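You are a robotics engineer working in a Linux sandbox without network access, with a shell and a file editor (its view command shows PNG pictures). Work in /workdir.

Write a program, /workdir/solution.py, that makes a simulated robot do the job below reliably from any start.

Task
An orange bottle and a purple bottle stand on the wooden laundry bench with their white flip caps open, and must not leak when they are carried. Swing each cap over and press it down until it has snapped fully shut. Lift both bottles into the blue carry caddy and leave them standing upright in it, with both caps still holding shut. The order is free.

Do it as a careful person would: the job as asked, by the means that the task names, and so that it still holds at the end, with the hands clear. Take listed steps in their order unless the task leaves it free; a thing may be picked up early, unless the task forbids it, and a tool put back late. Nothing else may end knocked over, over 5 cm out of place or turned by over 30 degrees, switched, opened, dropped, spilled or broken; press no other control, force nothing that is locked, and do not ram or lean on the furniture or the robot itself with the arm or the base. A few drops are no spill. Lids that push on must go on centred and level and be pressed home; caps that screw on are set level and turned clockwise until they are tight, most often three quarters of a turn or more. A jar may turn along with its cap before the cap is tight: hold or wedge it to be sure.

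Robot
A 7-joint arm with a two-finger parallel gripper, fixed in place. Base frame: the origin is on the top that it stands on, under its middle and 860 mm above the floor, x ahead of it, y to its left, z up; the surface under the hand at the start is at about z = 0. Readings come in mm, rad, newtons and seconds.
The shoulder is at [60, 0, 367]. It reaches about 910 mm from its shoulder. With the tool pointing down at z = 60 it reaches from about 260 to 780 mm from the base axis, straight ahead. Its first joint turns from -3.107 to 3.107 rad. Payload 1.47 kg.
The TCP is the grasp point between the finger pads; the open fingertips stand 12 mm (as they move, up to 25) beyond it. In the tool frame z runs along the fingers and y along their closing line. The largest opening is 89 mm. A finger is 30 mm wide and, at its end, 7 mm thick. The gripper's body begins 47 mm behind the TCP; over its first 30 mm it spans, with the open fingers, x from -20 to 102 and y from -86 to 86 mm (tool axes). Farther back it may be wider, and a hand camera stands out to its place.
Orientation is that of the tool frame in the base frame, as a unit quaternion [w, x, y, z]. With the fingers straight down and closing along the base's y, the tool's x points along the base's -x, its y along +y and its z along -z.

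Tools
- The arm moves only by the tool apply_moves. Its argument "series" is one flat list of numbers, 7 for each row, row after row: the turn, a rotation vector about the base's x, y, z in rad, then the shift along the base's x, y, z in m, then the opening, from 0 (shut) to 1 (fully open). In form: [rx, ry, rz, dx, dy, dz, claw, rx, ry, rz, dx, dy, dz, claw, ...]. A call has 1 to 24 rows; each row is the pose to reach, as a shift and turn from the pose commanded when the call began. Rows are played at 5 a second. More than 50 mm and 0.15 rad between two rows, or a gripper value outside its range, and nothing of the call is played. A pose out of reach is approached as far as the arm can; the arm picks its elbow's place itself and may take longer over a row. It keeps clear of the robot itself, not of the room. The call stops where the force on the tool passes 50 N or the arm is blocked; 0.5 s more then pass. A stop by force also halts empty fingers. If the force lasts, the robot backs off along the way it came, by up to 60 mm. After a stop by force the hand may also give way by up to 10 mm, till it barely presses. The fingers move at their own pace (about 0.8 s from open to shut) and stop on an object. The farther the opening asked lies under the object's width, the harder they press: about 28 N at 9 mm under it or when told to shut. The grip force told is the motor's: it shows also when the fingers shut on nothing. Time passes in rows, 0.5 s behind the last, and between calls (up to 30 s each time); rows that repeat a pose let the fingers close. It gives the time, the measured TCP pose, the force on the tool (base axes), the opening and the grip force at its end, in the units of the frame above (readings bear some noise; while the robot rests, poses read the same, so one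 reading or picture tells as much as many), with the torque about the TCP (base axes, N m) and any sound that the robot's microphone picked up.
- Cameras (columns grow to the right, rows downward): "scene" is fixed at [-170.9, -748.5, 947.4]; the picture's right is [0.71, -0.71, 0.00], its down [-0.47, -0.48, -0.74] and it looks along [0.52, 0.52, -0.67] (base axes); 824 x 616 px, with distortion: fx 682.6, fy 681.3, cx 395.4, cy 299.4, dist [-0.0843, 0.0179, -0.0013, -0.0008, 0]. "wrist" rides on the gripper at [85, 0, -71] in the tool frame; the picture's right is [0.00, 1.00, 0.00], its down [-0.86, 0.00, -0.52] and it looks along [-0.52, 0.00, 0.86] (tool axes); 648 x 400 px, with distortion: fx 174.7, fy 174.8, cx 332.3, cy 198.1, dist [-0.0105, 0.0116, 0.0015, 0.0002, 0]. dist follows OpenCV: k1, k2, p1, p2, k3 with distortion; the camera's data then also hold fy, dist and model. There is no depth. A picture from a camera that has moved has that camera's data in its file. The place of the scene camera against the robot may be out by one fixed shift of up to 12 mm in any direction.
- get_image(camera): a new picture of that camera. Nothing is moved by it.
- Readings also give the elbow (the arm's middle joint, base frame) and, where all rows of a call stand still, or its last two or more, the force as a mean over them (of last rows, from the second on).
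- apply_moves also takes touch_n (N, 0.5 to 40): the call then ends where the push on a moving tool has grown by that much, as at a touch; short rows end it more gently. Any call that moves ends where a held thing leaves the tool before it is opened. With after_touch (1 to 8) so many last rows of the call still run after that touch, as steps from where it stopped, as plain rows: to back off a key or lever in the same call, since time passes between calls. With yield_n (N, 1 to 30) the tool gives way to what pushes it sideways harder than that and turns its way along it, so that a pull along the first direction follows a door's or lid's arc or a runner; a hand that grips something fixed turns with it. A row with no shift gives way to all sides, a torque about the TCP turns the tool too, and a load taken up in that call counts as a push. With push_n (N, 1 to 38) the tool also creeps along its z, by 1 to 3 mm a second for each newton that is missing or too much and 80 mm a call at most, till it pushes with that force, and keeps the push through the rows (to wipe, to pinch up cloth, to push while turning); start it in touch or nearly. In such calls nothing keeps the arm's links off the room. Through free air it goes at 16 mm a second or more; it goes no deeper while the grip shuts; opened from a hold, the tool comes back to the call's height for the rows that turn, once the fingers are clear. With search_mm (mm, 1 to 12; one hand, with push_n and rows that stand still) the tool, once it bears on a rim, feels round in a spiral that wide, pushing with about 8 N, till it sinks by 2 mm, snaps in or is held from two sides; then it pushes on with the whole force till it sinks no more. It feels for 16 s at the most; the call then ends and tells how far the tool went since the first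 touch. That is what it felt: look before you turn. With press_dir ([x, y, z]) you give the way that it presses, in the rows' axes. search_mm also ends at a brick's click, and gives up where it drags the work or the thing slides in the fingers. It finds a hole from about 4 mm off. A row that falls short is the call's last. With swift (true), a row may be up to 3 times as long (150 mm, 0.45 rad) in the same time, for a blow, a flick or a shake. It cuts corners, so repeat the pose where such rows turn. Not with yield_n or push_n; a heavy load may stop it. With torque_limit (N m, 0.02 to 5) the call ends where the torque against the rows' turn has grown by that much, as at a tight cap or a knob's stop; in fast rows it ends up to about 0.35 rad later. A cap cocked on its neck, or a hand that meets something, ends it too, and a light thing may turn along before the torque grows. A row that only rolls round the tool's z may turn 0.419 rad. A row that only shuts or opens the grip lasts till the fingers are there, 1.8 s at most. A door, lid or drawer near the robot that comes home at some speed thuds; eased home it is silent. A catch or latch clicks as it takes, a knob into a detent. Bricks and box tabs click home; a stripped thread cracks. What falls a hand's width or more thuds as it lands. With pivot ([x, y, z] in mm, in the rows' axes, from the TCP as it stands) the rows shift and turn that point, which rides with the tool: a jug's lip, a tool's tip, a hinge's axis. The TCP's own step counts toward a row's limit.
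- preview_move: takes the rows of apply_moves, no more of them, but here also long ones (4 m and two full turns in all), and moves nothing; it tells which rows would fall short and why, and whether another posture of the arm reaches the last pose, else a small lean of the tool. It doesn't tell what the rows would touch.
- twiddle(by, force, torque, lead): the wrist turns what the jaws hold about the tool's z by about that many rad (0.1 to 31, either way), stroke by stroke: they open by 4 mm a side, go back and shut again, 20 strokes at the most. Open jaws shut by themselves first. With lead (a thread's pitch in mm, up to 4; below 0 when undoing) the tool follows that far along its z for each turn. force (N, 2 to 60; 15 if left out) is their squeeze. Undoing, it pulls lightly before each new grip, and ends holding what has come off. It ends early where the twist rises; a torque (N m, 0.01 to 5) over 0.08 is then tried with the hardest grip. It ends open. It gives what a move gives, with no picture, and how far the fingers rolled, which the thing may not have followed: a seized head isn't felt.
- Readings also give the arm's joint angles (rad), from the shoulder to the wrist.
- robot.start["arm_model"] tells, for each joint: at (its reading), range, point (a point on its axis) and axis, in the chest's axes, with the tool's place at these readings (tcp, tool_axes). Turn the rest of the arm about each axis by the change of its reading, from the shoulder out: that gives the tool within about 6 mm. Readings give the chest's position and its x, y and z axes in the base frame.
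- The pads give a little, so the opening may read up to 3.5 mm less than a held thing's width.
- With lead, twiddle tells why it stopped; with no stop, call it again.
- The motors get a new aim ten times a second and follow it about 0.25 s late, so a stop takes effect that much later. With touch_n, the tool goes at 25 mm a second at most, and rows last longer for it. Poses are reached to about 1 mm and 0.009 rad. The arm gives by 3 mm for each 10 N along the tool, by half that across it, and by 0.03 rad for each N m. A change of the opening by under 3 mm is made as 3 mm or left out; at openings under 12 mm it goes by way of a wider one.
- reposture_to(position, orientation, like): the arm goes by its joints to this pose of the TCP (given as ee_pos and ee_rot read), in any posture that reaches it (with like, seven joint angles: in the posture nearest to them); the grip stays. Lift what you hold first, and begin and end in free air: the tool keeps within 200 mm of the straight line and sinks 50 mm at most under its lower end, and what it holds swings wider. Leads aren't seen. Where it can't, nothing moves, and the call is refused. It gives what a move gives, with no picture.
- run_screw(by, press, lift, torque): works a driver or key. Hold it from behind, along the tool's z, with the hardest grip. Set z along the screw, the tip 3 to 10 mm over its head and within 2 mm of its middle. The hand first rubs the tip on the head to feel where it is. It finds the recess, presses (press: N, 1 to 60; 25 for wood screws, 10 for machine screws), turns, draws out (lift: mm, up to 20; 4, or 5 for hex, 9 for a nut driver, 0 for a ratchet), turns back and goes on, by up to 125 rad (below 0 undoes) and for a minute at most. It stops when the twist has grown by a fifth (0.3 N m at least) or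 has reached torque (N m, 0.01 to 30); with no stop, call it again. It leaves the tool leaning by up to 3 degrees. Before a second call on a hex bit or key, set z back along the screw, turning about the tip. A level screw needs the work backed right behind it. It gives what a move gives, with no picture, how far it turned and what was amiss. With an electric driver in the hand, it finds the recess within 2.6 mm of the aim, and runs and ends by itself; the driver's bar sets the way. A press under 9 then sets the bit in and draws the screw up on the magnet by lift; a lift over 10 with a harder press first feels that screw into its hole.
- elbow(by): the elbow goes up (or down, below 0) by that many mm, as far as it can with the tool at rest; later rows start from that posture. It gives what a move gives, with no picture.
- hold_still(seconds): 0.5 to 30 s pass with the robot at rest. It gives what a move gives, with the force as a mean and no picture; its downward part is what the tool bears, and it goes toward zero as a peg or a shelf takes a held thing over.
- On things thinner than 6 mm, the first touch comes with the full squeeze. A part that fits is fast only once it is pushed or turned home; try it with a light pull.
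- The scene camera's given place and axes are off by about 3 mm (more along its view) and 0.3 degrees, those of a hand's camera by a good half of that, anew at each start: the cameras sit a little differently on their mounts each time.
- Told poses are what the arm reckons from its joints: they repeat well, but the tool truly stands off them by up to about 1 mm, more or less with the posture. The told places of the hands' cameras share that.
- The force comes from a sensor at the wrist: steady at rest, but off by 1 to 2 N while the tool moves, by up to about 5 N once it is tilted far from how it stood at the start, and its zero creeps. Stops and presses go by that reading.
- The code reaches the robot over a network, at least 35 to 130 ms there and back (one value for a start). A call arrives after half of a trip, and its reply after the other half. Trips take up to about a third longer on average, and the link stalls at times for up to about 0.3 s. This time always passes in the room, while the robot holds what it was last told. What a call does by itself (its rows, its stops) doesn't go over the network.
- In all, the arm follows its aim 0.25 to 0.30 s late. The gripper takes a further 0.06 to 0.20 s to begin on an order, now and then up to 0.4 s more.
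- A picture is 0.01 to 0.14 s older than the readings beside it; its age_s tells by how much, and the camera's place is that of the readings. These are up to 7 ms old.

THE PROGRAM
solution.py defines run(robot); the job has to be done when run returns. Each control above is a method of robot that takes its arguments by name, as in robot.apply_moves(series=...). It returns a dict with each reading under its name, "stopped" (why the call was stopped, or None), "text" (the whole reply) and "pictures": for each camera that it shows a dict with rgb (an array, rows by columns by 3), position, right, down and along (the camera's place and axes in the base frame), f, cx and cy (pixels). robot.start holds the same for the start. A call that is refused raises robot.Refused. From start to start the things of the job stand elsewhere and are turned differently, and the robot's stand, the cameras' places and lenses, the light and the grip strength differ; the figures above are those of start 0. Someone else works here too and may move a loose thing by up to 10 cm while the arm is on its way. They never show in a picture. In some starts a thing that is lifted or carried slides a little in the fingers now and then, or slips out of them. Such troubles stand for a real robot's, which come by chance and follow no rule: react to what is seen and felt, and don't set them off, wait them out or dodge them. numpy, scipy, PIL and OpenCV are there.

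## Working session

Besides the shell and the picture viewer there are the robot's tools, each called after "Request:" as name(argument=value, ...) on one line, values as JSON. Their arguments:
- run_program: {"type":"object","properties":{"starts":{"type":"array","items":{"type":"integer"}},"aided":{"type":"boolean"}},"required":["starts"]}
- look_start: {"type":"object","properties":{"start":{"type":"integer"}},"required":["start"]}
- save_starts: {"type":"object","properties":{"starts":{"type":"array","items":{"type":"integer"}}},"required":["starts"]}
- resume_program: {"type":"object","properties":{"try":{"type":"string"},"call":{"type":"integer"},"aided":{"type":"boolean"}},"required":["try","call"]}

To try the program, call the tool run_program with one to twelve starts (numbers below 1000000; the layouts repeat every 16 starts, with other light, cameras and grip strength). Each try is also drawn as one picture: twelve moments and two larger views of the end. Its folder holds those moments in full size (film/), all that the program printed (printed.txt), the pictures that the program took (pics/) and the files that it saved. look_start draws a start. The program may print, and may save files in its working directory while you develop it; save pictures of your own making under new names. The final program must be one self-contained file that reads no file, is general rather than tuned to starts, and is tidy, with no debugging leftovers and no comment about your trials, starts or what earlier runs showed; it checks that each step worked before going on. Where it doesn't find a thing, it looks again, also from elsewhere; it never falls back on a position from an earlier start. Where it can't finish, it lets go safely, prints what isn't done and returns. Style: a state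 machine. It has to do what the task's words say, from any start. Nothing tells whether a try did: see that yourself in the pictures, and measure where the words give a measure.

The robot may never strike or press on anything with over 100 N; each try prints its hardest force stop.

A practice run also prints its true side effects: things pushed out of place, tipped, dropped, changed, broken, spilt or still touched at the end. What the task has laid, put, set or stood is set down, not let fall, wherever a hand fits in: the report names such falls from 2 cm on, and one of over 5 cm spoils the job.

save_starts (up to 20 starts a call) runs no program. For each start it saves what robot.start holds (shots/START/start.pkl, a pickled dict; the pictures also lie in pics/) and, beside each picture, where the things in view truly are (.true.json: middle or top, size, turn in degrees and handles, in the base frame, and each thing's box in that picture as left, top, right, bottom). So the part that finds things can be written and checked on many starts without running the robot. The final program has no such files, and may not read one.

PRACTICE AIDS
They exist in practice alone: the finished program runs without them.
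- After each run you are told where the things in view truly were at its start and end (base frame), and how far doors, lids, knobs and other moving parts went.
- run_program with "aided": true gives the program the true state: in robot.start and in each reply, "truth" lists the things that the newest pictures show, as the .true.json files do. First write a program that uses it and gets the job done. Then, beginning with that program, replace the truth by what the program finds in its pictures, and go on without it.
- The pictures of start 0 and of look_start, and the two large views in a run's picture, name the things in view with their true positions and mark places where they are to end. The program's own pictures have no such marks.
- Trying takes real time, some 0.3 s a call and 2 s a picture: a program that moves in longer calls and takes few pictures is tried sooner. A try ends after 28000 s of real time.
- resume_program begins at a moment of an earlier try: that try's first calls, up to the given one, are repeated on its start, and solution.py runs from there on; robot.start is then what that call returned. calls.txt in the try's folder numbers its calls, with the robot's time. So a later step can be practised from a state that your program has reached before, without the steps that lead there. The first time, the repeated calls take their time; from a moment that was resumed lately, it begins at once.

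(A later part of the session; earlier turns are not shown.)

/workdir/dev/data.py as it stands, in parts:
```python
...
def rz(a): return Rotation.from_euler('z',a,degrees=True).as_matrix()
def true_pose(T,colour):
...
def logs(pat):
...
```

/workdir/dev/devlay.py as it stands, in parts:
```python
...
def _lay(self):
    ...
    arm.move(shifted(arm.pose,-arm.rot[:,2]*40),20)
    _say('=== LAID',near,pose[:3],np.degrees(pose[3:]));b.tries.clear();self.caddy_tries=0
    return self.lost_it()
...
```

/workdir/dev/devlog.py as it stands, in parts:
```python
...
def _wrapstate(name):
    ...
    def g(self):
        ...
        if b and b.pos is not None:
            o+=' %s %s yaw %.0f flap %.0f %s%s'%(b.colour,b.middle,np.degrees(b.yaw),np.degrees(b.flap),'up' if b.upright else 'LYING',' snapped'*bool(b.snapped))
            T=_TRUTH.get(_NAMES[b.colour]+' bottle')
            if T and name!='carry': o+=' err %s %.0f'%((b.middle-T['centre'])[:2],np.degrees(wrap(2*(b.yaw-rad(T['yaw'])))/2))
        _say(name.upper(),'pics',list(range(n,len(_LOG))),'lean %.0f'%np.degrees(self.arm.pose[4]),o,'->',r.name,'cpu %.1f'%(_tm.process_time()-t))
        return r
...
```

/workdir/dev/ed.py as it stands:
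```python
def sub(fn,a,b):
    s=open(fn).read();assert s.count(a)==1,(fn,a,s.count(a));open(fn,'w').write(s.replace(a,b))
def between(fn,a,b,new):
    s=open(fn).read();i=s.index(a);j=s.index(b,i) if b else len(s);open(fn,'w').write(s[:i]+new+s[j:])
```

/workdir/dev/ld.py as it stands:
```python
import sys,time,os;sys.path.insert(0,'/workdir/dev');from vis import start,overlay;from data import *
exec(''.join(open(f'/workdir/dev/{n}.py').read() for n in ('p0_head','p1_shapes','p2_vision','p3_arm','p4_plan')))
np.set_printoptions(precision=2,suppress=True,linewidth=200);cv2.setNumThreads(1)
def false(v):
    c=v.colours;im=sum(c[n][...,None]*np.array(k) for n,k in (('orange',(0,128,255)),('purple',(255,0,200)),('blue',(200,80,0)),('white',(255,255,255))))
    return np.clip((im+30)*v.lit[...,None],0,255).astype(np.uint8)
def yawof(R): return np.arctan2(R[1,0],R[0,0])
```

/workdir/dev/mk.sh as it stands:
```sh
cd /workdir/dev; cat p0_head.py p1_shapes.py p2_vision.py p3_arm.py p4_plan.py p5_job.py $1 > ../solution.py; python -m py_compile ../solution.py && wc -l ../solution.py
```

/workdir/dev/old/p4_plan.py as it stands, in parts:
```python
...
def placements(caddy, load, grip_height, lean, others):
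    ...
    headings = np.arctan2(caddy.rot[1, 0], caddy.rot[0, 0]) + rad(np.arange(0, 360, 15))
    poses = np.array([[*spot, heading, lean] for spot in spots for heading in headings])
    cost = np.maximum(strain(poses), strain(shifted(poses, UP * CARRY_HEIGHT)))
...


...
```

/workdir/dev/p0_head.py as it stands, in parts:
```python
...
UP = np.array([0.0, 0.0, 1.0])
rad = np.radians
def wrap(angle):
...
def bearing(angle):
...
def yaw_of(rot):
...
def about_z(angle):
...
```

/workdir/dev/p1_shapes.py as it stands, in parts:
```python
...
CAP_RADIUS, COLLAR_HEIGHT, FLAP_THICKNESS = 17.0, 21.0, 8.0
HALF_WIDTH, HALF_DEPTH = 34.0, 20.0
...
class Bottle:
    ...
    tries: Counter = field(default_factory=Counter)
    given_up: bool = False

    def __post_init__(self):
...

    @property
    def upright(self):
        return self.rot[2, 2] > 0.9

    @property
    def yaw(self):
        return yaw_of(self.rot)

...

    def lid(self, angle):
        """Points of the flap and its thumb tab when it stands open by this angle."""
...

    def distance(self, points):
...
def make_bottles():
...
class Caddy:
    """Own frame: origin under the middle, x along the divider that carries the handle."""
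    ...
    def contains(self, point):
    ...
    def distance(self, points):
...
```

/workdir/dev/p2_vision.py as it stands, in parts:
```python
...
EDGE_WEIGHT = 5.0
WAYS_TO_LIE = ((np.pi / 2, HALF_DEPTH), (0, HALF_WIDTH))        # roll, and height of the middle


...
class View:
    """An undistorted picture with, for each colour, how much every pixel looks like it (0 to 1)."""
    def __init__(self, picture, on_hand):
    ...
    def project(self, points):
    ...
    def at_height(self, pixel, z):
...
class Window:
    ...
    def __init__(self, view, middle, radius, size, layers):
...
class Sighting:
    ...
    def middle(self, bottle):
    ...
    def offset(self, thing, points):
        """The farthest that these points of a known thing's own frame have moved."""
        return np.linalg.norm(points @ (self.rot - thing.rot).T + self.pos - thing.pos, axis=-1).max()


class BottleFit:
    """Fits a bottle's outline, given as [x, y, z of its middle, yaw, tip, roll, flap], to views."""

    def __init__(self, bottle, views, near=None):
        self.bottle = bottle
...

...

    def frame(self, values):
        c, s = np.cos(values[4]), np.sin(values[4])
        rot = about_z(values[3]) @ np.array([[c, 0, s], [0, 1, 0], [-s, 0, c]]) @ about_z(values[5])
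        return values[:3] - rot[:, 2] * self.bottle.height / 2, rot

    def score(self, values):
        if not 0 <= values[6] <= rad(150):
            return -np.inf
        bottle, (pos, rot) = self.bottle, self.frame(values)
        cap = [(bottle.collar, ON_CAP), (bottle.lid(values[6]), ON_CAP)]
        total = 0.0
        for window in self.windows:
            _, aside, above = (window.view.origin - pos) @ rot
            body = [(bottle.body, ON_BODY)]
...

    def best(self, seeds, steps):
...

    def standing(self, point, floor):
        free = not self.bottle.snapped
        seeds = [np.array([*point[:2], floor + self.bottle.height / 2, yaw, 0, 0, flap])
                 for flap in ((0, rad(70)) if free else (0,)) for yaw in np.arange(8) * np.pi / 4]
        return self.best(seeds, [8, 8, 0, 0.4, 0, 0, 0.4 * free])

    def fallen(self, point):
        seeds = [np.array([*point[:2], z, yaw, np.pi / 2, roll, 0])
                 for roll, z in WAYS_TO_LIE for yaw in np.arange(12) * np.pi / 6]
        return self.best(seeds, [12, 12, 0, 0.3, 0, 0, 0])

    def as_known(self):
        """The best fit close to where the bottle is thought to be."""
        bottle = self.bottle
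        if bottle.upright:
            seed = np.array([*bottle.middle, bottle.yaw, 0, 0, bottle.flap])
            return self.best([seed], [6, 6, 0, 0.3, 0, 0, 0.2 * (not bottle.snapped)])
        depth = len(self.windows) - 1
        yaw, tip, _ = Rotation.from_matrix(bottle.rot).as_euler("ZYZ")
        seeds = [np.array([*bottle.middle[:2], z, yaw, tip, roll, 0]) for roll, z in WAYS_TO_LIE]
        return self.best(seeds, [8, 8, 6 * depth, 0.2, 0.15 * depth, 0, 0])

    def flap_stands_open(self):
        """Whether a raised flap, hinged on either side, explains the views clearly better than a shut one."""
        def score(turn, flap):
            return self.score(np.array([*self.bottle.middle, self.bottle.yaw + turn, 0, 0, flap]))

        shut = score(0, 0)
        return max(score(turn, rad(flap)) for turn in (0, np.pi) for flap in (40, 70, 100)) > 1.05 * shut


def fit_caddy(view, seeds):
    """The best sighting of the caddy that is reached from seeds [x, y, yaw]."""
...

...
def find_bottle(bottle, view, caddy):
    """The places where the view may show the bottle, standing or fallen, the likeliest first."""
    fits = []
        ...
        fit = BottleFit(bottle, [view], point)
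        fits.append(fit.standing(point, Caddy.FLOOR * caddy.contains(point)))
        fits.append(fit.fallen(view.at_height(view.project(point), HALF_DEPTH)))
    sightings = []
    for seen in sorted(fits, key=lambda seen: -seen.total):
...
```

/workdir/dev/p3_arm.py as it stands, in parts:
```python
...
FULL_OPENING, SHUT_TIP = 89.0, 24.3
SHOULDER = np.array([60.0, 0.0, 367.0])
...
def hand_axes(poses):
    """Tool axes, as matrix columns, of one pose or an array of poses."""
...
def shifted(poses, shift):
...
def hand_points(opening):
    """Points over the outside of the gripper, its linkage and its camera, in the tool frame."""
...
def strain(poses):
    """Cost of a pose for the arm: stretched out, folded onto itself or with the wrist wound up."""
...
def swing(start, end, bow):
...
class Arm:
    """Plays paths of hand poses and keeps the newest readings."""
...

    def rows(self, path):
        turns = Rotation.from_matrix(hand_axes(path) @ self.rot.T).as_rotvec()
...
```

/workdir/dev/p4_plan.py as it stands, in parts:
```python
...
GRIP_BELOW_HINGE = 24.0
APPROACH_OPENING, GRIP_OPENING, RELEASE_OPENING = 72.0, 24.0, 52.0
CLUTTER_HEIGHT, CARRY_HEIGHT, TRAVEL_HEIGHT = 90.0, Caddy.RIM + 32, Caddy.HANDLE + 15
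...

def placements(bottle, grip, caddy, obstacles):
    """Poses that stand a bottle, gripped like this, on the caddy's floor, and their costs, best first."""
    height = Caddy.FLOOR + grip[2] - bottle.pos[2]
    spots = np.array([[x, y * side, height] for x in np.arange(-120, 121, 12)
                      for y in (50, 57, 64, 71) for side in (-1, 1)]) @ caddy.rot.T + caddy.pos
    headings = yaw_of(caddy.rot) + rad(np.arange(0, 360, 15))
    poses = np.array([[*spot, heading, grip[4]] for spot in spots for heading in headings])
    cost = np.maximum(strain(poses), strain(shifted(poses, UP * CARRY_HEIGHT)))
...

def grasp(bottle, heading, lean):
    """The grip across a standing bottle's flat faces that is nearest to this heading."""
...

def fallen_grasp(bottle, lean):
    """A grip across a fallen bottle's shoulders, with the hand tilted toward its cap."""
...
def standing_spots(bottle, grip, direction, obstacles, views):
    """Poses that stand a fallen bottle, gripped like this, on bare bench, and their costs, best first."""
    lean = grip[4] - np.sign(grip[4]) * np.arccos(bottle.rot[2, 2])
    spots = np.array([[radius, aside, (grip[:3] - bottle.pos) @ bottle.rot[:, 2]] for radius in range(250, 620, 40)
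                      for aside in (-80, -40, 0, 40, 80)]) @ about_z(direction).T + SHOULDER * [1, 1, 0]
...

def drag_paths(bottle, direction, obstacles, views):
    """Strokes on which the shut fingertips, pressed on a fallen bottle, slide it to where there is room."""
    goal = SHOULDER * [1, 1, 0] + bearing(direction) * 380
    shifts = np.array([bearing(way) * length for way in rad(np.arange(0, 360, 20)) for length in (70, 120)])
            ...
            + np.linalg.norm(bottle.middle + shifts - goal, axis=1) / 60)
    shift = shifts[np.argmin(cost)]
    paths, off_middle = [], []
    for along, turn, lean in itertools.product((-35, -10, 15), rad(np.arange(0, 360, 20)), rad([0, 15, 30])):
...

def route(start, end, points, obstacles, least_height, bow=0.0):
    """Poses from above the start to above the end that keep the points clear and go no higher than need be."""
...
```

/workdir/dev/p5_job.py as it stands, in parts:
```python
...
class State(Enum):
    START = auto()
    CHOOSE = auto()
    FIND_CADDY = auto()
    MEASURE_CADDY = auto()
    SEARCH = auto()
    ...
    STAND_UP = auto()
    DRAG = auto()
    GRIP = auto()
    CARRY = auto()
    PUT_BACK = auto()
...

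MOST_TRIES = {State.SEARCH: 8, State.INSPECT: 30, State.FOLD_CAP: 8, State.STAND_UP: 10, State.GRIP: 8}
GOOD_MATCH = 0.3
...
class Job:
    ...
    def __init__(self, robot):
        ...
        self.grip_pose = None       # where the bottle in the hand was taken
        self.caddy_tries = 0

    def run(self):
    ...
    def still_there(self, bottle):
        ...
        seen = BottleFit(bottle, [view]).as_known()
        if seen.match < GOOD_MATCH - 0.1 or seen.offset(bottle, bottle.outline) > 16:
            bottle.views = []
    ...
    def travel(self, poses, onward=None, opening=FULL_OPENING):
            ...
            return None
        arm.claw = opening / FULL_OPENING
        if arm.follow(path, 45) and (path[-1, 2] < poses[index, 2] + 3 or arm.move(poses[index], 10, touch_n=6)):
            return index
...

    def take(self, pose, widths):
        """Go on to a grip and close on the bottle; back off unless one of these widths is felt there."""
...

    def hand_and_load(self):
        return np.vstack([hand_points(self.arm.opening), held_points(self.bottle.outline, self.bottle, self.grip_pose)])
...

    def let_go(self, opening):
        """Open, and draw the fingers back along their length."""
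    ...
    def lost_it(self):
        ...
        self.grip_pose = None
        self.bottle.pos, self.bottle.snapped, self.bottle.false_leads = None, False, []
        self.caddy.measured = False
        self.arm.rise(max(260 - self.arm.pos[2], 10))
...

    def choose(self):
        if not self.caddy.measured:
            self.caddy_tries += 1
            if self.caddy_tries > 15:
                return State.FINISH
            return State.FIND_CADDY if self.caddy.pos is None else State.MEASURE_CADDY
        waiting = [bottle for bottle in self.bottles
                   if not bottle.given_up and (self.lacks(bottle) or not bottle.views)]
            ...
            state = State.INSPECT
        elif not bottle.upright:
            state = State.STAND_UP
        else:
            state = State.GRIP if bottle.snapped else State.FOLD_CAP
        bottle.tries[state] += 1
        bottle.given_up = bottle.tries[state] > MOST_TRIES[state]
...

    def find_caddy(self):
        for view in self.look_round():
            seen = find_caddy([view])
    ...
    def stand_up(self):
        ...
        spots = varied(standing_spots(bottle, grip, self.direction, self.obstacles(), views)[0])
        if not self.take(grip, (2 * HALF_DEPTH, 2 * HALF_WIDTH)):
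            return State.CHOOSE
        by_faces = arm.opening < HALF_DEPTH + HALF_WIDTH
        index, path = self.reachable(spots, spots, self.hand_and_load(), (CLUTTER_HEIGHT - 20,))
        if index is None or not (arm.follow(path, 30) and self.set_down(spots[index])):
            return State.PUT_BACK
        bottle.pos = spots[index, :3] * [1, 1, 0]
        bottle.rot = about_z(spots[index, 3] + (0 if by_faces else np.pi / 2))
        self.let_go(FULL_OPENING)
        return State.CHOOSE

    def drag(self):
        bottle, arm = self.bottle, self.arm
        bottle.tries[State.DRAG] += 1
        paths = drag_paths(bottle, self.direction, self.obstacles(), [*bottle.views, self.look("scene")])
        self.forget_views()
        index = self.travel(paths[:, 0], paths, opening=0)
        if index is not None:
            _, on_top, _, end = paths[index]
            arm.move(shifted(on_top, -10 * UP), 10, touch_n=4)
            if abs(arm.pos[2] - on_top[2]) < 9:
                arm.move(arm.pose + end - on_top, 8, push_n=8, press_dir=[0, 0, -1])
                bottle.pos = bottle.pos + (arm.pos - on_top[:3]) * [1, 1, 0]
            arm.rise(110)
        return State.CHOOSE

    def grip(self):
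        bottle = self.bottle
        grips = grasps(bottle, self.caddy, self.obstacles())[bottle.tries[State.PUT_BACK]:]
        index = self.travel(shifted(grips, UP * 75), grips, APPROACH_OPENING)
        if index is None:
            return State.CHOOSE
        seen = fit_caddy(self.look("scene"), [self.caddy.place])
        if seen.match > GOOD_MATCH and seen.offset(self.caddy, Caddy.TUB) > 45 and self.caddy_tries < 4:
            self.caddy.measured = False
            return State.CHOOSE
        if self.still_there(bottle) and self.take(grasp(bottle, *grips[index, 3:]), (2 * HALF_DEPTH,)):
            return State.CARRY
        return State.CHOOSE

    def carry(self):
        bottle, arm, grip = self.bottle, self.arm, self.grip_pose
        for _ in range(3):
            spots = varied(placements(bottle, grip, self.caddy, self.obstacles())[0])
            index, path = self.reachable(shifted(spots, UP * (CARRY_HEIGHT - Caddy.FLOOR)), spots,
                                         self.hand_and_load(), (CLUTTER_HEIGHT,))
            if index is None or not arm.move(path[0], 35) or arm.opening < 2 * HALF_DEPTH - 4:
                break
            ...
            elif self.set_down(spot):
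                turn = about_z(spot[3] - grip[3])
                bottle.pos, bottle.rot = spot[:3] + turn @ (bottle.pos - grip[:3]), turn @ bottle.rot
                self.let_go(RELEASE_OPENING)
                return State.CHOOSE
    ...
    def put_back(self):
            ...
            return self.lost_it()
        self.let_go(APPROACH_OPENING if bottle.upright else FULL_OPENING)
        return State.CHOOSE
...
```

Request:
resume_program(try="010_start5", call=65)

```text
start 5: the program ran to its end; ended at 95 s after 7 calls; force stops 0; side effects: none; picture: runs/012_start5/film.png
truly, at the start (base frame, mm): collar gel flip cap middle [259.0, 92.0, 149.0], turned to 70.0 degrees (shut 0.0, open 150.0); brush rinse flip cap middle [760.0, 247.0, 139.0], turned to 70.0 degrees (shut 0.0, open 150.0); collar gel bottle middle [273.0, 99.0, 66.0], turned 116.0 degrees; carry caddy middle [884.0, 32.0, 105.0], turned 0.0 degrees; brush rinse bottle middle [747.0, 239.0, 61.0], turned -58.0 degrees
truly, at the end (base frame, mm): collar gel flip cap middle [732.0, 1.0, 137.0], turned to 0.0 degrees (shut 0.0, open 150.0); brush rinse flip cap middle [747.0, 239.0, 126.0], turned to -0.0 degrees (shut 0.0, open 150.0); collar gel bottle middle [752.0, -14.0, 72.0], turned 51.0 degrees; carry caddy middle [883.0, 32.0, 105.0], turned 0.0 degrees; brush rinse bottle middle [747.0, 239.0, 61.0], turned -58.0 degrees; mouth guard middle [420.0, 180.0, 5.0], turned 0.0 degrees; rechargeable battery middle [600.0, 230.0, 25.0], turned 0.0 degrees; toothbrush middle [442.0, 270.0, 9.0], turned -90.0 degrees; rechargeable battery middle [640.0, 215.0, 25.0], turned 0.0 degrees; ultraviolet steriliser start button middle [440.0, 357.0, 40.0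], slid to -0.0 (shut 0.0, open 3.0); rechargeable battery middle [680.0, 230.0, 25.0], turned 0.0 degrees; battery charger contact lid middle [620.0, 405.0, 70.0], turned to -0.0 degrees (shut 0.0, open 160.0); ultraviolet steriliser lid middle [350.0, 439.0, 88.0], turned to -0.0 degrees (shut 0.0, open 100.0); comb middle [230.0, 170.0, 2.0], turned 0.0 degrees; battery charger middle [620.0, 402.0, 36.0], turned 0.0 degrees; ultraviolet steriliser middle [350.0, 440.0, 40.0], turned 0.0 degrees
truly, parts that move: collar gel flip cap turns from 0 (shut) to 150 (open) degrees: 70 at the start, 0 to 70 on the way, 0 at the end; brush rinse flip cap turns from 0 (shut) to 150 (open) degrees: 70 at the start, -0 to 70 on the way, -0 at the end; electric toothbrush head turns from 0 (shut) to 360 (open) degrees: -0 at the start, -0 to -0 on the way, -0 at the end; electric toothbrush button slides from 0 (shut) to 3 (open) mm: -0 at the start, -0 to -0 on the way, -0 at the end; battery charger contact lid turns from 0 (shut) to 160 (open) degrees: -0 at the start, -0 to -0 on the way, -0 at the end; ultraviolet steriliser start button slides from 0 (shut) to 3 (open) mm: -0 at the start, -0 to -0 on the way, -0 at the end; ultraviolet steriliser lid turns from 0 (shut) to 100 (open) degrees: -0 at the start, -0 to -0 on the way, -0 at the end
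[707.7  226.9  242.     0.34   0.35] [2.864, -0.768, -2.33, 1.548, -0.775, 0.773, 0.447] [290.9, -25.9, 552.9]
[2.089, 0.162, -1.801, 2.161, 0.187, 1.025, -0.143] [86.7, 55.9, 658.0]
[2.087, 0.159, -1.801, 2.157, 0.183, 1.026, -0.14] [86.9, 55.1, 657.9]
98 -78 30 r0 737.0 row of r0 19 | would fall short: row 20, 21, 22, 23, 24 (row 20: the arm is stretched; short by 4.0 mm and 0.0 rad; no clear posture reaches the 
250 -78 30 r0 733.0 row of r0 19 | would fall short: row 20, 21, 22, 23, 24 (row 20: the arm is stretched; short by 4.0 mm and 0.0 rad; no clear posture reaches the 
98 0 0 r0 724.0 row of r0 19 | would fall short: row 20, 21, 22, 23, 24 (row 20: the arm is stretched; short by 4.0 mm and 0.0 rad; no clear posture reaches the 
250 0 30 r0 835.0 row of r0 19 | would fall short: row 20, 21, 22, 23, 24 (row 20: the arm is stretched; short by 4.0 mm and 0.0 rad; no clear posture reaches the 
250 78 30 r0 733.0 row of r0 19 | would fall short: row 20, 21, 22, 23, 24 (row 20: joint 1 at its end (1 is at the shoulder); short by 5.0 mm and 0.0 rad; no clear
```

```bash
cd /workdir/dev; export OPENBLAS_NUM_THREADS=1; python - <<'E'
from ed import *
sub('devlog.py',"'->',r.name,'cpu %.1f'%(_tm.process_time()-t))","'->',r.name,'cpu %.1f'%(_tm.process_time()-t),'J',np.array(self.arm.readings['joint angles']),'E',np.array(self.arm.readings['elbow']).round())")
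E
cat > probe.py <<'E'


def run(robot):
    np.set_printoptions(precision=2,suppress=True,linewidth=200)
    arm=Arm(robot)
    def say(t): print(t,np.array(arm.readings['joint angles']),np.array(arm.readings['elbow']).round())
    say('start')
    ang=rad(10)
    def P(r,z,w,l,a=0): return np.r_[SHOULDER[:2]+bearing(ang+rad(a))[:2]*r,z,ang+rad(a+w),rad(l)]
    for q in ((380,340,0,0),(680,260,0,20),(380,340,0,0),(240,260,0,0),(240,260,90,0),(240,260,90,30),(380,340,0,0),(680,260,0,20),(240,260,-90,30),(680,260,0,20),(240,260,0,0),(680,260,0,20),(380,340,0,0)):
        arm.follow(swing(arm.pose,P(*q),0),45);say(q)
    for k in range(2): arm.note(robot.hold_still(seconds=3));say('rest')
E
cat p0_head.py p1_shapes.py p2_vision.py p3_arm.py p4_plan.py probe.py > ../solution.py
```

```text
(no output)
```

Request:
resume_program(try="010_start5", call=2)

```text
start 5: the program ran to its end; ended at 43 s after 15 calls; force stops 0; side effects: none; picture: runs/013_start5/film.png
truly, at the start (base frame, mm): collar gel flip cap middle [259.0, 92.0, 149.0], turned to 70.0 degrees (shut 0.0, open 150.0); brush rinse flip cap middle [760.0, 247.0, 139.0], turned to 70.0 degrees (shut 0.0, open 150.0); collar gel bottle middle [273.0, 99.0, 66.0], turned 116.0 degrees; carry caddy middle [884.0, 32.0, 105.0], turned 0.0 degrees; brush rinse bottle middle [747.0, 239.0, 61.0], turned -58.0 degrees
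truly, at the end (base frame, mm): collar gel flip cap middle [259.0, 92.0, 149.0], turned to 70.0 degrees (shut 0.0, open 150.0); brush rinse flip cap middle [760.0, 247.0, 139.0], turned to 70.0 degrees (shut 0.0, open 150.0); collar gel bottle middle [273.0, 99.0, 66.0], turned 116.0 degrees; carry caddy middle [884.0, 32.0, 105.0], turned 0.0 degrees; brush rinse bottle middle [747.0, 239.0, 61.0], turned -58.0 degrees; mouth guard middle [420.0, 180.0, 5.0], turned 0.0 degrees; toothbrush middle [442.0, 270.0, 9.0], turned -90.0 degrees; rechargeable battery middle [600.0, 230.0, 25.0], turned 0.0 degrees; rechargeable battery middle [640.0, 215.0, 25.0], turned 0.0 degrees; comb middle [230.0, 170.0, 2.0], turned 0.0 degrees; ultraviolet steriliser start button middle [440.0, 357.0, 40.0], slid to -0.0 (shut 0.0, open 3.0); rechargeable battery middle [680.0, 230.0, 25.0], turned 0.0 degrees
truly, parts that move: collar gel flip cap turns from 0 (shut) to 150 (open) degrees: 70 at the start, 70 to 70 on the way, 70 at the end; brush rinse flip cap turns from 0 (shut) to 150 (open) degrees: 70 at the start, 70 to 70 on the way, 70 at the end; ultraviolet steriliser start button slides from 0 (shut) to 3 (open) mm: -0 at the start, -0 to -0 on the way, -0 at the end; electric toothbrush head turns from 0 (shut) to 360 (open) degrees: -0 at the start, -0 to -0 on the way, -0 at the end; electric toothbrush button slides from 0 (shut) to 3 (open) mm: -0 at the start, -0 to -0 on the way, -0 at the end; battery charger contact lid turns from 0 (shut) to 160 (open) degrees: -0 at the start, -0 to -0 on the way, -0 at the end; ultrasonic cleaner start button slides from 0 (shut) to 3 (open) mm: -0 at the start, -0 to -0 on the way, -0 at the end; ultraviolet steriliser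 lid turns from 0 (shut) to 100 (open) degrees: -0 at the start, -0 to -0 on the way, -0 at the end
start [ 0.06 -0.31 -0.    2.32  0.    1.13 -0.  ] [ 21.  -2. 662.]
(380, 340, 0, 0) [ 0.11 -0.31  0.05  2.32  0.02  1.13 -0.02] [ 20.  -2. 662.]
(680, 260, 0, 20) [ 0.13  0.55  0.05  1.61 -0.04  0.64  0.02] [255.  28. 590.]
(380, 340, 0, 0) [ 0.1  -0.32  0.06  2.33  0.02  1.12 -0.02] [ 18.  -1. 662.]
(240, 260, 0, 0) [ 0.12 -0.79  0.05  2.88  0.04  1.05 -0.04] [-109.  -19.  611.]
(240, 260, 90, 0) [ 0.47 -0.82 -0.29  2.88 -0.24  1.07 -1.36] [-95. -95. 603.]
(240, 260, 90, 30) [ 0.52 -0.82 -0.78  2.83 -0.03  1.09 -1.77] [ -86. -125.  594.]
(380, 340, 0, 0) [ 0.16 -0.3   0.02  2.31  0.    1.14  0.  ] [ 22.  -5. 662.]
(680, 260, 0, 20) [ 0.16  0.55  0.02  1.61 -0.    0.64 -0.  ] [254.  32. 590.]
(240, 260, -90, 30) [ 0.57 -0.62  0.04  2.82 -0.5   1.21  2.24] [-47. -67. 636.]
(680, 260, 0, 20) [ 0.19  0.54 -0.02  1.61  0.    0.64  0.01] [253.  37. 591.]
(240, 260, 0, 0) [ 0.21 -0.8  -0.04  2.89 -0.03  1.05  0.03] [-108.  -39.  610.]
(680, 260, 0, 20) [ 0.2   0.55 -0.04  1.61  0.03  0.65 -0.02] [253.  38. 590.]
(380, 340, 0, 0) [ 0.21 -0.31 -0.03  2.33 -0.01  1.12  0.01] [ 21. -10. 662.]
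rest [ 0.21 -0.31 -0.03  2.32 -0.01  1.12  0.01] [ 21. -10. 662.]
rest [ 0.21 -0.31 -0.03  2.32 -0.01  1.12  0.01] [ 21. -10. 662.]
```

```bash
cd /workdir/dev; export OPENBLAS_NUM_THREADS=1; python - <<'E'
from ed import *
sub('p2_vision.py',"WAYS_TO_LIE = ((np.pi / 2, HALF_DEPTH), (0, HALF_WIDTH))        # roll, and height of the middle\n","ON_FACE, ON_SIDE = np.pi / 2, 0.0       # rolls of a bottle that has tipped over\n")
between('p2_vision.py','''    """Fits a bottle's outline, given''',"    def __init__(self, bottle, views, near",'''    """Fits a bottle's outline, given as [x, y of its middle, floor, yaw, tip, roll, flap], to views."""

''')
between('p2_vision.py',"    def frame(self, values):","        bottle, (pos, rot)",'''    def frame(self, values):
        x, y, floor, yaw, tip, roll, _ = values
        c, s, half = np.cos(tip), np.sin(tip), self.bottle.height / 2
        rot = about_z(yaw) @ np.array([[c, 0, s], [0, 1, 0], [-s, 0, c]]) @ about_z(roll)
        z = floor + half * abs(c) + (HALF_DEPTH if roll == ON_FACE else HALF_WIDTH) * s
        return np.array([x, y, z]) - rot[:, 2] * half, rot

    def score(self, values):
        tip, roll, flap = values[4:]
        at_rest = tip == 0 or rad(15 if roll == ON_FACE else 25) < tip < rad(100)
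        if not (at_rest and 0 <= flap <= rad(150)):
            return -np.inf
''')
between('p2_vision.py',"    def standing(self, point, floor):","def fit_caddy(",'''    def standing(self, point, floor):
        free = not self.bottle.snapped
        seeds = [np.array([*point[:2], floor, yaw, 0, 0, flap])
                 for flap in ((0, rad(70)) if free else (0,)) for yaw in np.arange(8) * np.pi / 4]
        return self.best(seeds, [8, 8, 0, 0.4, 0, 0, 0.4 * free])

    def tipped(self, point, floor, tips):
        seeds = [np.array([*point[:2], floor, yaw, tip, roll, 0])
                 for tip in tips for roll in (ON_FACE, ON_SIDE) for yaw in np.arange(12) * np.pi / 6]
        return self.best(seeds, [12, 12, 0, 0.3, 0.2 * (len(tips) > 1), 0, 0])

    def as_known(self):
        """The best fit close to where the bottle is thought to be."""
        bottle = self.bottle
        if bottle.upright:
            seed = np.array([*bottle.pos, bottle.yaw, 0, 0, bottle.flap])
            return self.best([seed], [6, 6, 0, 0.3, 0, 0, 0.2 * (not bottle.snapped)])
        depth = len(self.windows) - 1
        yaw, tip, _ = Rotation.from_matrix(bottle.rot).as_euler("ZYZ")
        seeds = [np.array([*bottle.middle[:2], 0, yaw, tip, roll, 0]) for roll in (ON_FACE, ON_SIDE)]
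        return self.best(seeds, [8, 8, 6 * depth, 0.2, 0.15 * depth, 0, 0])

    def flap_stands_open(self):
        """Whether a raised flap, hinged on either side, explains the views clearly better than a shut one."""
        def score(turn, flap):
            return self.score(np.array([*self.bottle.pos, self.bottle.yaw + turn, 0, 0, flap]))

        shut = score(0, 0)
        return max(score(turn, rad(flap)) for turn in (0, np.pi) for flap in (40, 70, 100)) > 1.05 * shut


''')
sub('p2_vision.py',"fits.append(fit.fallen(view.at_height(view.project(point), HALF_DEPTH)))","fits.append(fit.tipped(view.at_height(view.project(point), HALF_DEPTH), 0, [np.pi / 2]))")
E
cat > ev_l.py <<'E'
exec(open('/workdir/dev/ld.py').read())
B={b.colour:b for b in make_bottles()};cad=Caddy();res={}
for d,L in logs(sys.argv[1]):
    for i,l in enumerate(L[:45]):
        if l['tag'] not in ('inspect',) or not l['who']: continue
        b=B[l['who']]
        try: p,R,fl=true_pose(l['truth'],b.colour)
        except Exception: continue
        if R[2,2]<.3: continue
        v=View(l['pic'],True);tc=l['truth']['carry caddy'];cad.pos=np.r_[tc['centre'][:2],0];cad.rot=rz(tc['yaw'])
        b.snapped=False;m=p+R[:,2]*b.height/2;fl_=4*cad.contains(m)
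        if fl>.3: continue
        f=BottleFit(b,[v],m);t=time.time();s=f.standing(m,fl_);q=f.tipped(m,fl_,rad([28,50]));t=time.time()-t
        pts=np.vstack([b.outline,b.collar]);gap=cad.distance(pts@q.rot.T+q.pos).min()
        ax=np.degrees(np.arccos(np.clip(q.rot[:,2]@R[:,2],-1,1)))
        k=('C' if fl_ else 'B',b.colour,R[2,2]>.99);res.setdefault(k,[]).append(q.total/s.total)
        if q.total/s.total>.98 or R[2,2]<.99: print(d,i,k,'ratio %.2f match %.2f %.2f tip %.0f true %.0f axerr %.0f gap %.0f'%(q.total/s.total,s.match,q.match,np.degrees(np.arccos(q.rot[2,2])),np.degrees(np.arccos(R[2,2])),ax,gap),q.pos+q.rot[:,2]*b.height-p-R[:,2]*b.height,'%.1f'%t)
for k,v in sorted(res.items()): print(k,len(v),np.percentile(v,[0,50,90,100]))
E
python ev_l.py '007* 008* 010*'; cat data.py | head -40
```

```text
010_start5 14 ('C', 'orange', np.False_) ratio 1.37 match 0.64 0.71 tip 21 true 21 axerr 3 gap -2 [-1.56  0.04  0.89] 0.3
('B', 'orange', np.True_) 18 [0.44 0.57 0.74 0.78]
('B', 'purple', np.True_) 34 [0.52 0.63 0.77 0.83]
('C', 'orange', np.False_) 1 [1.37 1.37 1.37 1.37]
('C', 'orange', np.True_) 29 [0.65 0.76 0.84 0.86]
('C', 'purple', np.True_) 13 [0.72 0.84 0.85 0.87]
import glob,pickle,numpy as np
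from scipy.spatial.transform import Rotation
NAMES={'orange':'collar gel','purple':'brush rinse'}
def rz(a): return Rotation.from_euler('z',a,degrees=True).as_matrix()
def true_pose(T,colour):
    t=T[NAMES[colour]+' bottle'];c=np.array(t['centre']);h=t['size'][2];f=T.get(NAMES[colour]+' flip cap')
    if t['tilt']<8: R=rz(t['yaw'])
    else:
        x=-np.array(f['axis']);x/=np.linalg.norm(x);v=np.array(f['pivot'])-c;v-=x*(v@x)
        v/=np.linalg.norm(v);z=Rotation.from_rotvec(x*np.arctan2(17,h/2)).apply(v);R=np.c_[x,np.cross(z,x),z]
    return c-R[:,2]*h/2,R,np.radians(f['now']) if f else 0
def logs(pat):
    for d in sorted(sum((glob.glob('/workdir/runs/'+p) for p in pat.split()),[])):
        try: L=pickle.load(open(d+'/log.pkl','rb'))
        except Exception: continue
        yield d.split('/')[-1],L
```

```bash
cd /workdir/dev; export OPENBLAS_NUM_THREADS=1; python - <<'E'
from ed import *
# shapes
sub('p1_shapes.py','''        return self.rot[2, 2] > 0.9

''','''        return self.rot[2, 2] > 0.99

    @property
    def lying(self):
        return self.rot[2, 2] < 0.5

''')
sub('p1_shapes.py','''    def lid(self, angle):''','''    @property
    def top(self):
        return self.pos + self.rot[:, 2] * self.height

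    def lid(self, angle):''')
# vision
sub('p2_vision.py','''        fits.append(fit.standing(point, Caddy.FLOOR * caddy.contains(point)))
        fits.append(fit.tipped(view.at_height(view.project(point), HALF_DEPTH), 0, [np.pi / 2]))
''','''        floor = Caddy.FLOOR * caddy.contains(point)
        fits += [fit.standing(point, floor), fit.tipped(point, floor, rad([28, 50])),
                 fit.tipped(view.at_height(view.project(point), HALF_DEPTH), floor, [np.pi / 2])]
''')
sub('p2_vision.py','''standing or fallen, the''','''standing, leaning or lying, the''')
sub('p2_vision.py','''        """The farthest that these points of a known thing's own frame have moved."""
        return np.linalg.norm(points @ (self.rot - thing.rot).T + self.pos - thing.pos, axis=-1).max()''','''        """The farthest that these points of a known thing's own frame have moved over the bench."""
        return np.linalg.norm((points @ (self.rot - thing.rot).T + self.pos - thing.pos)[:, :2], axis=1).max()''')
# plan
sub('p4_plan.py','''def placements(bottle, grip, caddy, obstacles):
    """Poses that stand a bottle, gripped like this, on the caddy's floor, and their costs, best first."""
    height = Caddy.FLOOR + grip[2] - bottle.pos[2]
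    spots = np.array([[x, y * side, height] for x''','''def righted(bottle, grip):
    """The height and lean at which a hand with this grip holds the bottle upright on the bench."""
    axis = bottle.rot[:, 2]
    return (grip[:3] - bottle.pos) @ axis, grip[4] + np.arctan2(axis @ bearing(grip[3]), axis[2])


def placements(bottle, grip, caddy, obstacles):
    """Poses that stand a bottle, gripped like this, on the caddy's floor, and their costs, best first."""
    height, lean = righted(bottle, grip)
    spots = np.array([[x, y * side, Caddy.FLOOR + height] for x''')
sub('p4_plan.py',"[[*spot, heading, grip[4]] for spot in spots for heading in headings]","[[*spot, heading, lean] for spot in spots for heading in headings]")
between('p4_plan.py',"def grasp(bottle, heading, lean):","def fallen_grasp(",'''def face_grasps(bottle):
    """Grips across a standing bottle's flat faces."""
    point = bottle.top - UP * GRIP_BELOW_HINGE
    return [[*point, bottle.yaw + half, lean] for half in (0, np.pi) for lean in LEANS if bottle.upright]


def collar_grasps(bottle):
    """Grips round the cap's collar with the fingertips just above the shoulders; they suit a leaning bottle too."""
    poses = []
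    for heading, lean in itertools.product(rad(np.arange(0, 360, 15)), LEANS):
        _, across, along = hand_axes(np.r_[0, 0, 0, heading, lean]).T
        askew = np.arccos(np.clip(-along @ bottle.rot[:, 2], -1, 1))
        if abs(across @ bottle.rot[:, 2]) < 0.2 and askew < rad(45):
            aim = bottle.top + bottle.rot[:, 2] * (8 * np.cos(askew) + 15 * np.sin(askew) - 17)
            poses.append([*(aim - 16 * along), heading, lean])
    return poses


def grasps(bottle, caddy, obstacles):
    """Grips that also suit setting the bottle down in the caddy, best first, and the opening to come in with."""
    grips, costs = [], []
    for poses, opening, extra in ((face_grasps(bottle), FACE_OPENING, 0), (collar_grasps(bottle), COLLAR_OPENING, 15)):
        poses = np.reshape(poses, (-1, 5))
        cost = np.maximum(strain(poses), strain(shifted(poses, UP * CARRY_HEIGHT))) + 2 * abs(poses[:, 4])
        cost += tightness(clearance(poses, hand_points(opening), obstacles))
        cost += 15 * abs(hand_axes(poses)[..., 1] @ bottle.rot[:, 2])
        for pose, so_far in itertools.islice(zip(*ranked(poses, cost)), 8):
            grips.append([*pose, opening])
            costs.append(so_far + extra + placements(bottle, pose, caddy, obstacles)[1].min(initial=np.inf))
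    grips = ranked(np.reshape(grips, (-1, 6)), np.array(costs))[0]
    return grips[:, :5], grips[:, 5]


''')
sub('p4_plan.py','''    lean = grip[4] - np.sign(grip[4]) * np.arccos(bottle.rot[2, 2])
    spots = np.array([[radius, aside, (grip[:3] - bottle.pos) @ bottle.rot[:, 2]] for radius''','''    height, lean = righted(bottle, grip)
    spots = np.array([[radius, aside, height] for radius''')
sub('p4_plan.py',"APPROACH_OPENING, GRIP_OPENING, RELEASE_OPENING = 72.0, 24.0, 52.0","FACE_OPENING, COLLAR_OPENING, GRIP_OPENING, RELEASE_OPENING = 72.0, 54.0, 24.0, 52.0")
# job
sub('p5_job.py',"    CHOOSE = auto()\n","    CHOOSE = auto()\n    UNWIND = auto()\n")
sub('p5_job.py',"        self.caddy_tries = 0\n","        self.grip_width = 0.0\n        self.tries = Counter()\n")
sub('p5_job.py','''        if seen.match < GOOD_MATCH - 0.1 or seen.offset(bottle, bottle.outline) > 16:''','''        marks = bottle.outline if bottle.upright else np.array([0 * UP, bottle.height * UP])
        if seen.match < GOOD_MATCH - 0.1 or seen.offset(bottle, marks) > (16 if bottle.upright else 22):''')
sub('p5_job.py',"        arm.claw = opening / FULL_OPENING\n","        arm.claw = np.broadcast_to(opening, len(poses))[index] / FULL_OPENING\n")
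between('p5_job.py',"    def take(self, pose, widths):","    def hand_and_load",'''    def take(self, pose, widest):
        """Go on to a grip and close on the bottle; back off unless it is felt between the fingers."""
        arm = self.arm
        hover, opening = arm.pose, arm.claw * FULL_OPENING
        self.forget_views()
        arm.move(pose, 10, touch_n=5)
        if np.linalg.norm(arm.pos - pose[:3]) < 12:
            arm.set_opening(GRIP_OPENING)
            if self.holding() and arm.opening < widest + 7:
                self.grip_pose, self.grip_width = arm.pose, arm.opening
                return True
            arm.set_opening(opening)
        arm.move(hover, 20)
        return False

''')
sub('p5_job.py','''    def let_go(self, opening):''','''    def stood_at(self, pose):
        """Note where the bottle stands now that the hand has set it down at this pose."""
        bottle, turn = self.bottle, hand_axes(pose) @ hand_axes(self.grip_pose).T
        bottle.pos = pose[:3] + turn @ (bottle.pos - self.grip_pose[:3])
        bottle.rot = about_z(yaw_of(turn @ bottle.rot))

    def let_go(self, opening):''')
sub('p5_job.py','''    def choose(self):
        if not self.caddy.measured:
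            self.caddy_tries += 1
            if self.caddy_tries > 15:
''','''    def choose(self):
        if self.arm.wound_up and self.tries[State.UNWIND] < 6:
            return State.UNWIND
        if not self.caddy.measured:
            self.tries[State.MEASURE_CADDY] += 1
            if self.tries[State.MEASURE_CADDY] > 15:
''')
sub('p5_job.py','''        elif not bottle.upright:
            state = State.STAND_UP
        else:
            state = State.GRIP if bottle.snapped else State.FOLD_CAP
''','''        elif bottle.lying:
            state = State.STAND_UP
        else:
            state = State.FOLD_CAP if bottle.upright and not bottle.snapped else State.GRIP
''')
sub('p5_job.py','''    def find_caddy(self):
''','''    def unwind(self):
        self.tries[State.UNWIND] += 1
        home = lookouts(self.direction)[:1]
        if self.travel(home) is not None:
            self.arm.unwind(home[0])
        return State.CHOOSE

    def find_caddy(self):
''')
sub('p5_job.py','''        if not self.take(grip, (2 * HALF_DEPTH, 2 * HALF_WIDTH)):
            return State.CHOOSE
        by_faces = arm.opening < HALF_DEPTH + HALF_WIDTH
''','''        if not self.take(grip, 2 * HALF_WIDTH):
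            return State.CHOOSE
''')
sub('p5_job.py','''        bottle.pos = spots[index, :3] * [1, 1, 0]
        bottle.rot = about_z(spots[index, 3] + (0 if by_faces else np.pi / 2))
''','''        self.stood_at(spots[index])
''')
between('p5_job.py',"    def grip(self):","    def carry(self):",'''    def grip(self):
        bottle = self.bottle
        grips, openings = (options[bottle.tries[State.PUT_BACK]:]
                           for options in grasps(bottle, self.caddy, self.obstacles()))
        index = self.travel(shifted(grips, UP * 75), grips, openings)
        if index is None:
            return State.STAND_UP if bottle.views and not bottle.upright else State.CHOOSE
        seen = fit_caddy(self.look("scene"), [self.caddy.place])
        if seen.match > GOOD_MATCH and seen.offset(self.caddy, Caddy.TUB) > 45 and self.tries[State.MEASURE_CADDY] < 4:
            self.caddy.measured = False
            return State.CHOOSE
        top, yaw = bottle.top, bottle.yaw
        if not self.still_there(bottle):
            return State.CHOOSE
        correction = np.r_[bottle.top - top, wrap(bottle.yaw - yaw) * bottle.upright, 0]
        return State.CARRY if self.take(grips[index] + correction, 2 * HALF_DEPTH) else State.CHOOSE

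''')
sub('p5_job.py',"arm.opening < 2 * HALF_DEPTH - 4","arm.opening < self.grip_width - 3.5")
sub('p5_job.py','''                turn = about_z(spot[3] - grip[3])
                bottle.pos, bottle.rot = spot[:3] + turn @ (bottle.pos - grip[:3]), turn @ bottle.rot
''','''                self.stood_at(spot)
''')
sub('p5_job.py',"self.let_go(APPROACH_OPENING if bottle.upright else FULL_OPENING)","self.let_go(self.grip_width + 20)")
sub('p3_arm.py','''    def rows(self, path):''','''    @property
    def wound_up(self):
        """Whether the upper arm has drifted round so far that an end stop may cut the reach."""
        first, _, third = self.readings["joint angles"][:3]
        return max(abs(first), abs(third)) > 2.3

    def rows(self, path):''')
sub('devlay.py',"self.caddy_tries=0","self.tries.clear()")
sub('devlog.py',"'up' if b.upright else 'LYING'","'up' if b.upright else 'TIP%.0f'%np.degrees(np.arccos(b.rot[2,2]))")
E
cat > /tmp/t.py <<'E'
exec(open('/workdir/dev/ld.py').read())
L=pickle.load(open('/workdir/runs/010_start5/log.pkl','rb'));l=L[15]
B={b.colour:b for b in make_bottles()};cad=Caddy();cad.pos,cad.rot=l['caddy']
for c,b in B.items(): b.pos,b.rot,b.flap,b.snapped=l['est'][c]
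o=B['orange'];s=find_bottle(o,View(L[14]['pic'],True),cad)[0];o.pos,o.rot,o.flap=s.pos,s.rot,s.flap;print(o.pos,o.rot[:,2])
print([(x.pos,x.rot[:,2],x.match) for x in find_bottle(o,View(L[13]['pic'],False),cad)])
for b,ob in ((B['purple'],[Stand,cad,o]),(o,[Stand,cad,B['purple']])):
    t=time.time();g,op=grasps(b,cad,ob);print(time.time()-t)
    for p,q in zip(g,op): print(p[:3],np.degrees(p[3:]),q,'gap %.0f'%clearance(p,hand_points(q),ob),'right %.0f'%np.degrees(righted(b,p)[1]),'%.1f'%placements(b,p,cad,ob)[1][0])
E
python /tmp/t.py; sh mk.sh devlog.py
```

```text
[772.75 -25.56  11.35] [-0.31  0.2   0.93]
[(array([769.06, -19.18,  11.75]), array([-0.32,  0.22,  0.92]), np.float64(0.7629618899252021))]
0.1584300994873047
[745.65 239.84  98.  ] [-58.49  30.  ] 72.0 gap 34 right 30 8.4
[745.65 239.84  98.  ] [-58.49  40.  ] 72.0 gap 33 right 40 11.2
[740.36 241.26 132.68] [345.  20.] 54.0 gap 33 right 20 4.8
[740.18 239.84 132.68] [ 0. 20.] 54.0 gap 33 right 20 5.0
[740.36 238.42 132.68] [15. 20.] 54.0 gap 31 right 20 5.1
[740.91 242.58 132.68] [330.  20.] 54.0 gap 35 right 20 4.8
[740.91 237.1  132.68] [30. 20.] 54.0 gap 32 right 20 5.2
[741.78 235.97 132.68] [45. 20.] 54.0 gap 35 right 20 5.3
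[737.92 237.77 133.28] [15. 30.] 54.0 gap 30 right 30 5.0
[742.91 235.1  132.68] [60. 20.] 54.0 gap 40 right 20 5.7
0.007584810256958008
1348 ../solution.py
```

```bash
cd /workdir/dev; export OPENBLAS_NUM_THREADS=1; python - <<'E'
from ed import *
between('p4_plan.py',"def drag_paths(","    goal = SHOULDER",'''def strokes(points, shift, obstacles, views):
    """Paths on which the shut fingertips come down on one of the points and go on by a shift, best first."""
    starts = np.array([fingertips_at(point, heading, lean) for point in points
                       for heading in rad(np.arange(0, 360, 15)) for lean in rad([0, 15, 30])])
    paths = np.stack([shifted(starts, step) for step in (UP * 110, 0 * UP, shift / 2, shift)], axis=1)
    cost = strain(paths).max(1) + tightness(clearance(paths, hand_points(0), obstacles).min(1))
    cost += clutter(paths, hand_points(0), views).max(1) + 3 * starts[:, 4]
    return ranked(paths, cost + np.linalg.norm(starts[:, :2] - points[0][:2], axis=1) / 25)[0][:12]


def righting_strokes(bottle, obstacles, views):
    """Strokes that draw the cap of a leaning bottle back over its base."""
    axis = bottle.rot[:, 2]
    uphill = np.cross(axis, np.cross(UP, axis))
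    crest = bottle.top + axis * FLAP_THICKNESS + uphill / np.linalg.norm(uphill) * (CAP_RADIUS - 2)
    return strokes([crest], -axis * [1, 1, 0] * (bottle.height - 5), obstacles, views)


def dragging_strokes(bottle, direction, obstacles, views):
    """Strokes that slide a lying bottle to where there is room to take it."""
''')
between('p4_plan.py',"    shift = shifts[np.argmin(cost)]\n","def route(",'''    points = [bottle.middle * [1, 1, 2] + bottle.rot[:, 2] * offset for offset in (-10, -35, 15)]
    return strokes(points, shifts[np.argmin(cost)], obstacles, views)


''')
between('p5_job.py',"    def drag(self):","    def grip(self):",'''    def drag(self):
        bottle = self.bottle
        bottle.tries[State.DRAG] += 1
        views = [*bottle.views, self.look("scene")]
        bottle.pos = bottle.pos + self.stroke(dragging_strokes(bottle, self.direction, self.obstacles(), views), 8)
        return State.CHOOSE

    def right(self):
        bottle = self.bottle
        bottle.pos = bottle.pos + self.stroke(righting_strokes(bottle, self.obstacles(), bottle.views), 4) / 2
        return State.CHOOSE

''')
sub('p5_job.py','''    def hand_and_load(self):''','''    def stroke(self, paths, force):
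        """Press the shut fingertips on the bottle and draw it along; gives how far they went."""
        arm, shift = self.arm, np.zeros(3)
        self.forget_views()
        index = self.travel(paths[:, 0], paths, opening=0)
        if index is not None:
            _, on_top, _, end = paths[index]
            arm.move(shifted(on_top, -10 * UP), 10, touch_n=force / 2 + 1)
            if abs(arm.pos[2] - on_top[2]) < 9:
                arm.move(arm.pose + end - on_top, force, push_n=force, press_dir=[0, 0, -1])
                shift = (arm.pos - on_top[:3]) * [1, 1, 0]
            arm.rise(110)
        return shift

    def hand_and_load(self):''')
sub('p5_job.py',"    DRAG = auto()\n","    DRAG = auto()\n    RIGHT = auto()\n")
sub('p5_job.py',"MOST_TRIES = {State.SEARCH: 8, State.INSPECT: 30, State.FOLD_CAP: 8, State.STAND_UP: 10, State.GRIP: 8}","MOST_TRIES = {State.SEARCH: 8, State.INSPECT: 40, State.FOLD_CAP: 8, State.STAND_UP: 10, State.RIGHT: 5,\n              State.GRIP: 10}")
sub('p5_job.py','''        else:
            state = State.FOLD_CAP if bottle.upright and not bottle.snapped else State.GRIP
''','''        elif not bottle.upright:
            state = self.way_to_right(bottle)
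        else:
            state = State.GRIP if bottle.snapped else State.FOLD_CAP
''')
sub('p5_job.py','''    def unwind(self):
''','''    def way_to_right(self, bottle):
        """The ways to deal with a leaning bottle, taken in turn."""
        ways = [State.RIGHT, State.GRIP] if bottle.rot[2, 2] > np.cos(rad(38)) else [State.GRIP, State.RIGHT]
        if not self.caddy.contains(bottle.middle):
            ways.append(State.STAND_UP)
        bottle.rightings += 1
        return ways[(bottle.rightings - 1) % len(ways)]

    def unwind(self):
''')
sub('p5_job.py','''            return State.STAND_UP if bottle.views and not bottle.upright else State.CHOOSE
''','''            return State.CHOOSE
''')
sub('p5_job.py','''        self.bottle.pos, self.bottle.snapped, self.bottle.false_leads = None, False, []
''','''        self.bottle.pos, self.bottle.snapped = None, False
        self.bottle.false_leads, self.bottle.rightings = [], 0
''')
sub('p1_shapes.py',"    given_up: bool = False\n","    rightings: int = 0\n    given_up: bool = False\n")
E
cat > /tmp/t.py <<'E'
exec(open('/workdir/dev/ld.py').read())
L=pickle.load(open('/workdir/runs/010_start5/log.pkl','rb'));l=L[15]
B={b.colour:b for b in make_bottles()};cad=Caddy();cad.pos,cad.rot=l['caddy']
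for c,b in B.items(): b.pos,b.rot,b.flap,b.snapped=l['est'][c]
v=View(L[14]['pic'],True)
o=B['orange'];s=find_bottle(o,v,cad)[0];o.pos,o.rot,o.flap=s.pos,s.rot,s.flap;print(o.pos,o.rot[:,2])
ob=[Stand,cad,B['purple']]
for p in righting_strokes(o,ob,[v])[:4]: print(p[1,:3],p[3,:3],np.degrees(p[1,3:]),clearance(p,hand_points(0),ob))
E
python /tmp/t.py; sh mk.sh devlog.py
```

```text
[772.75 -25.56  11.35] [-0.31  0.2   0.93]
[748.09  -1.56 174.42] [787.63 -26.33 174.42] [30. 15.] [56.85 12.94 22.96 20.88]
[748.91  -3.54 174.42] [788.45 -28.31 174.42] [15. 15.] [58.82 15.99 18.31 12.74]
[741.8   -5.44 175.61] [781.34 -30.22 175.61] [15. 30.] [65.77 17.76 28.4  24.83]
[741.72  -5.24 175.61] [781.26 -30.01 175.61] [30. 30.] [64.22 15.33 27.82 34.41]
1382 ../solution.py
```

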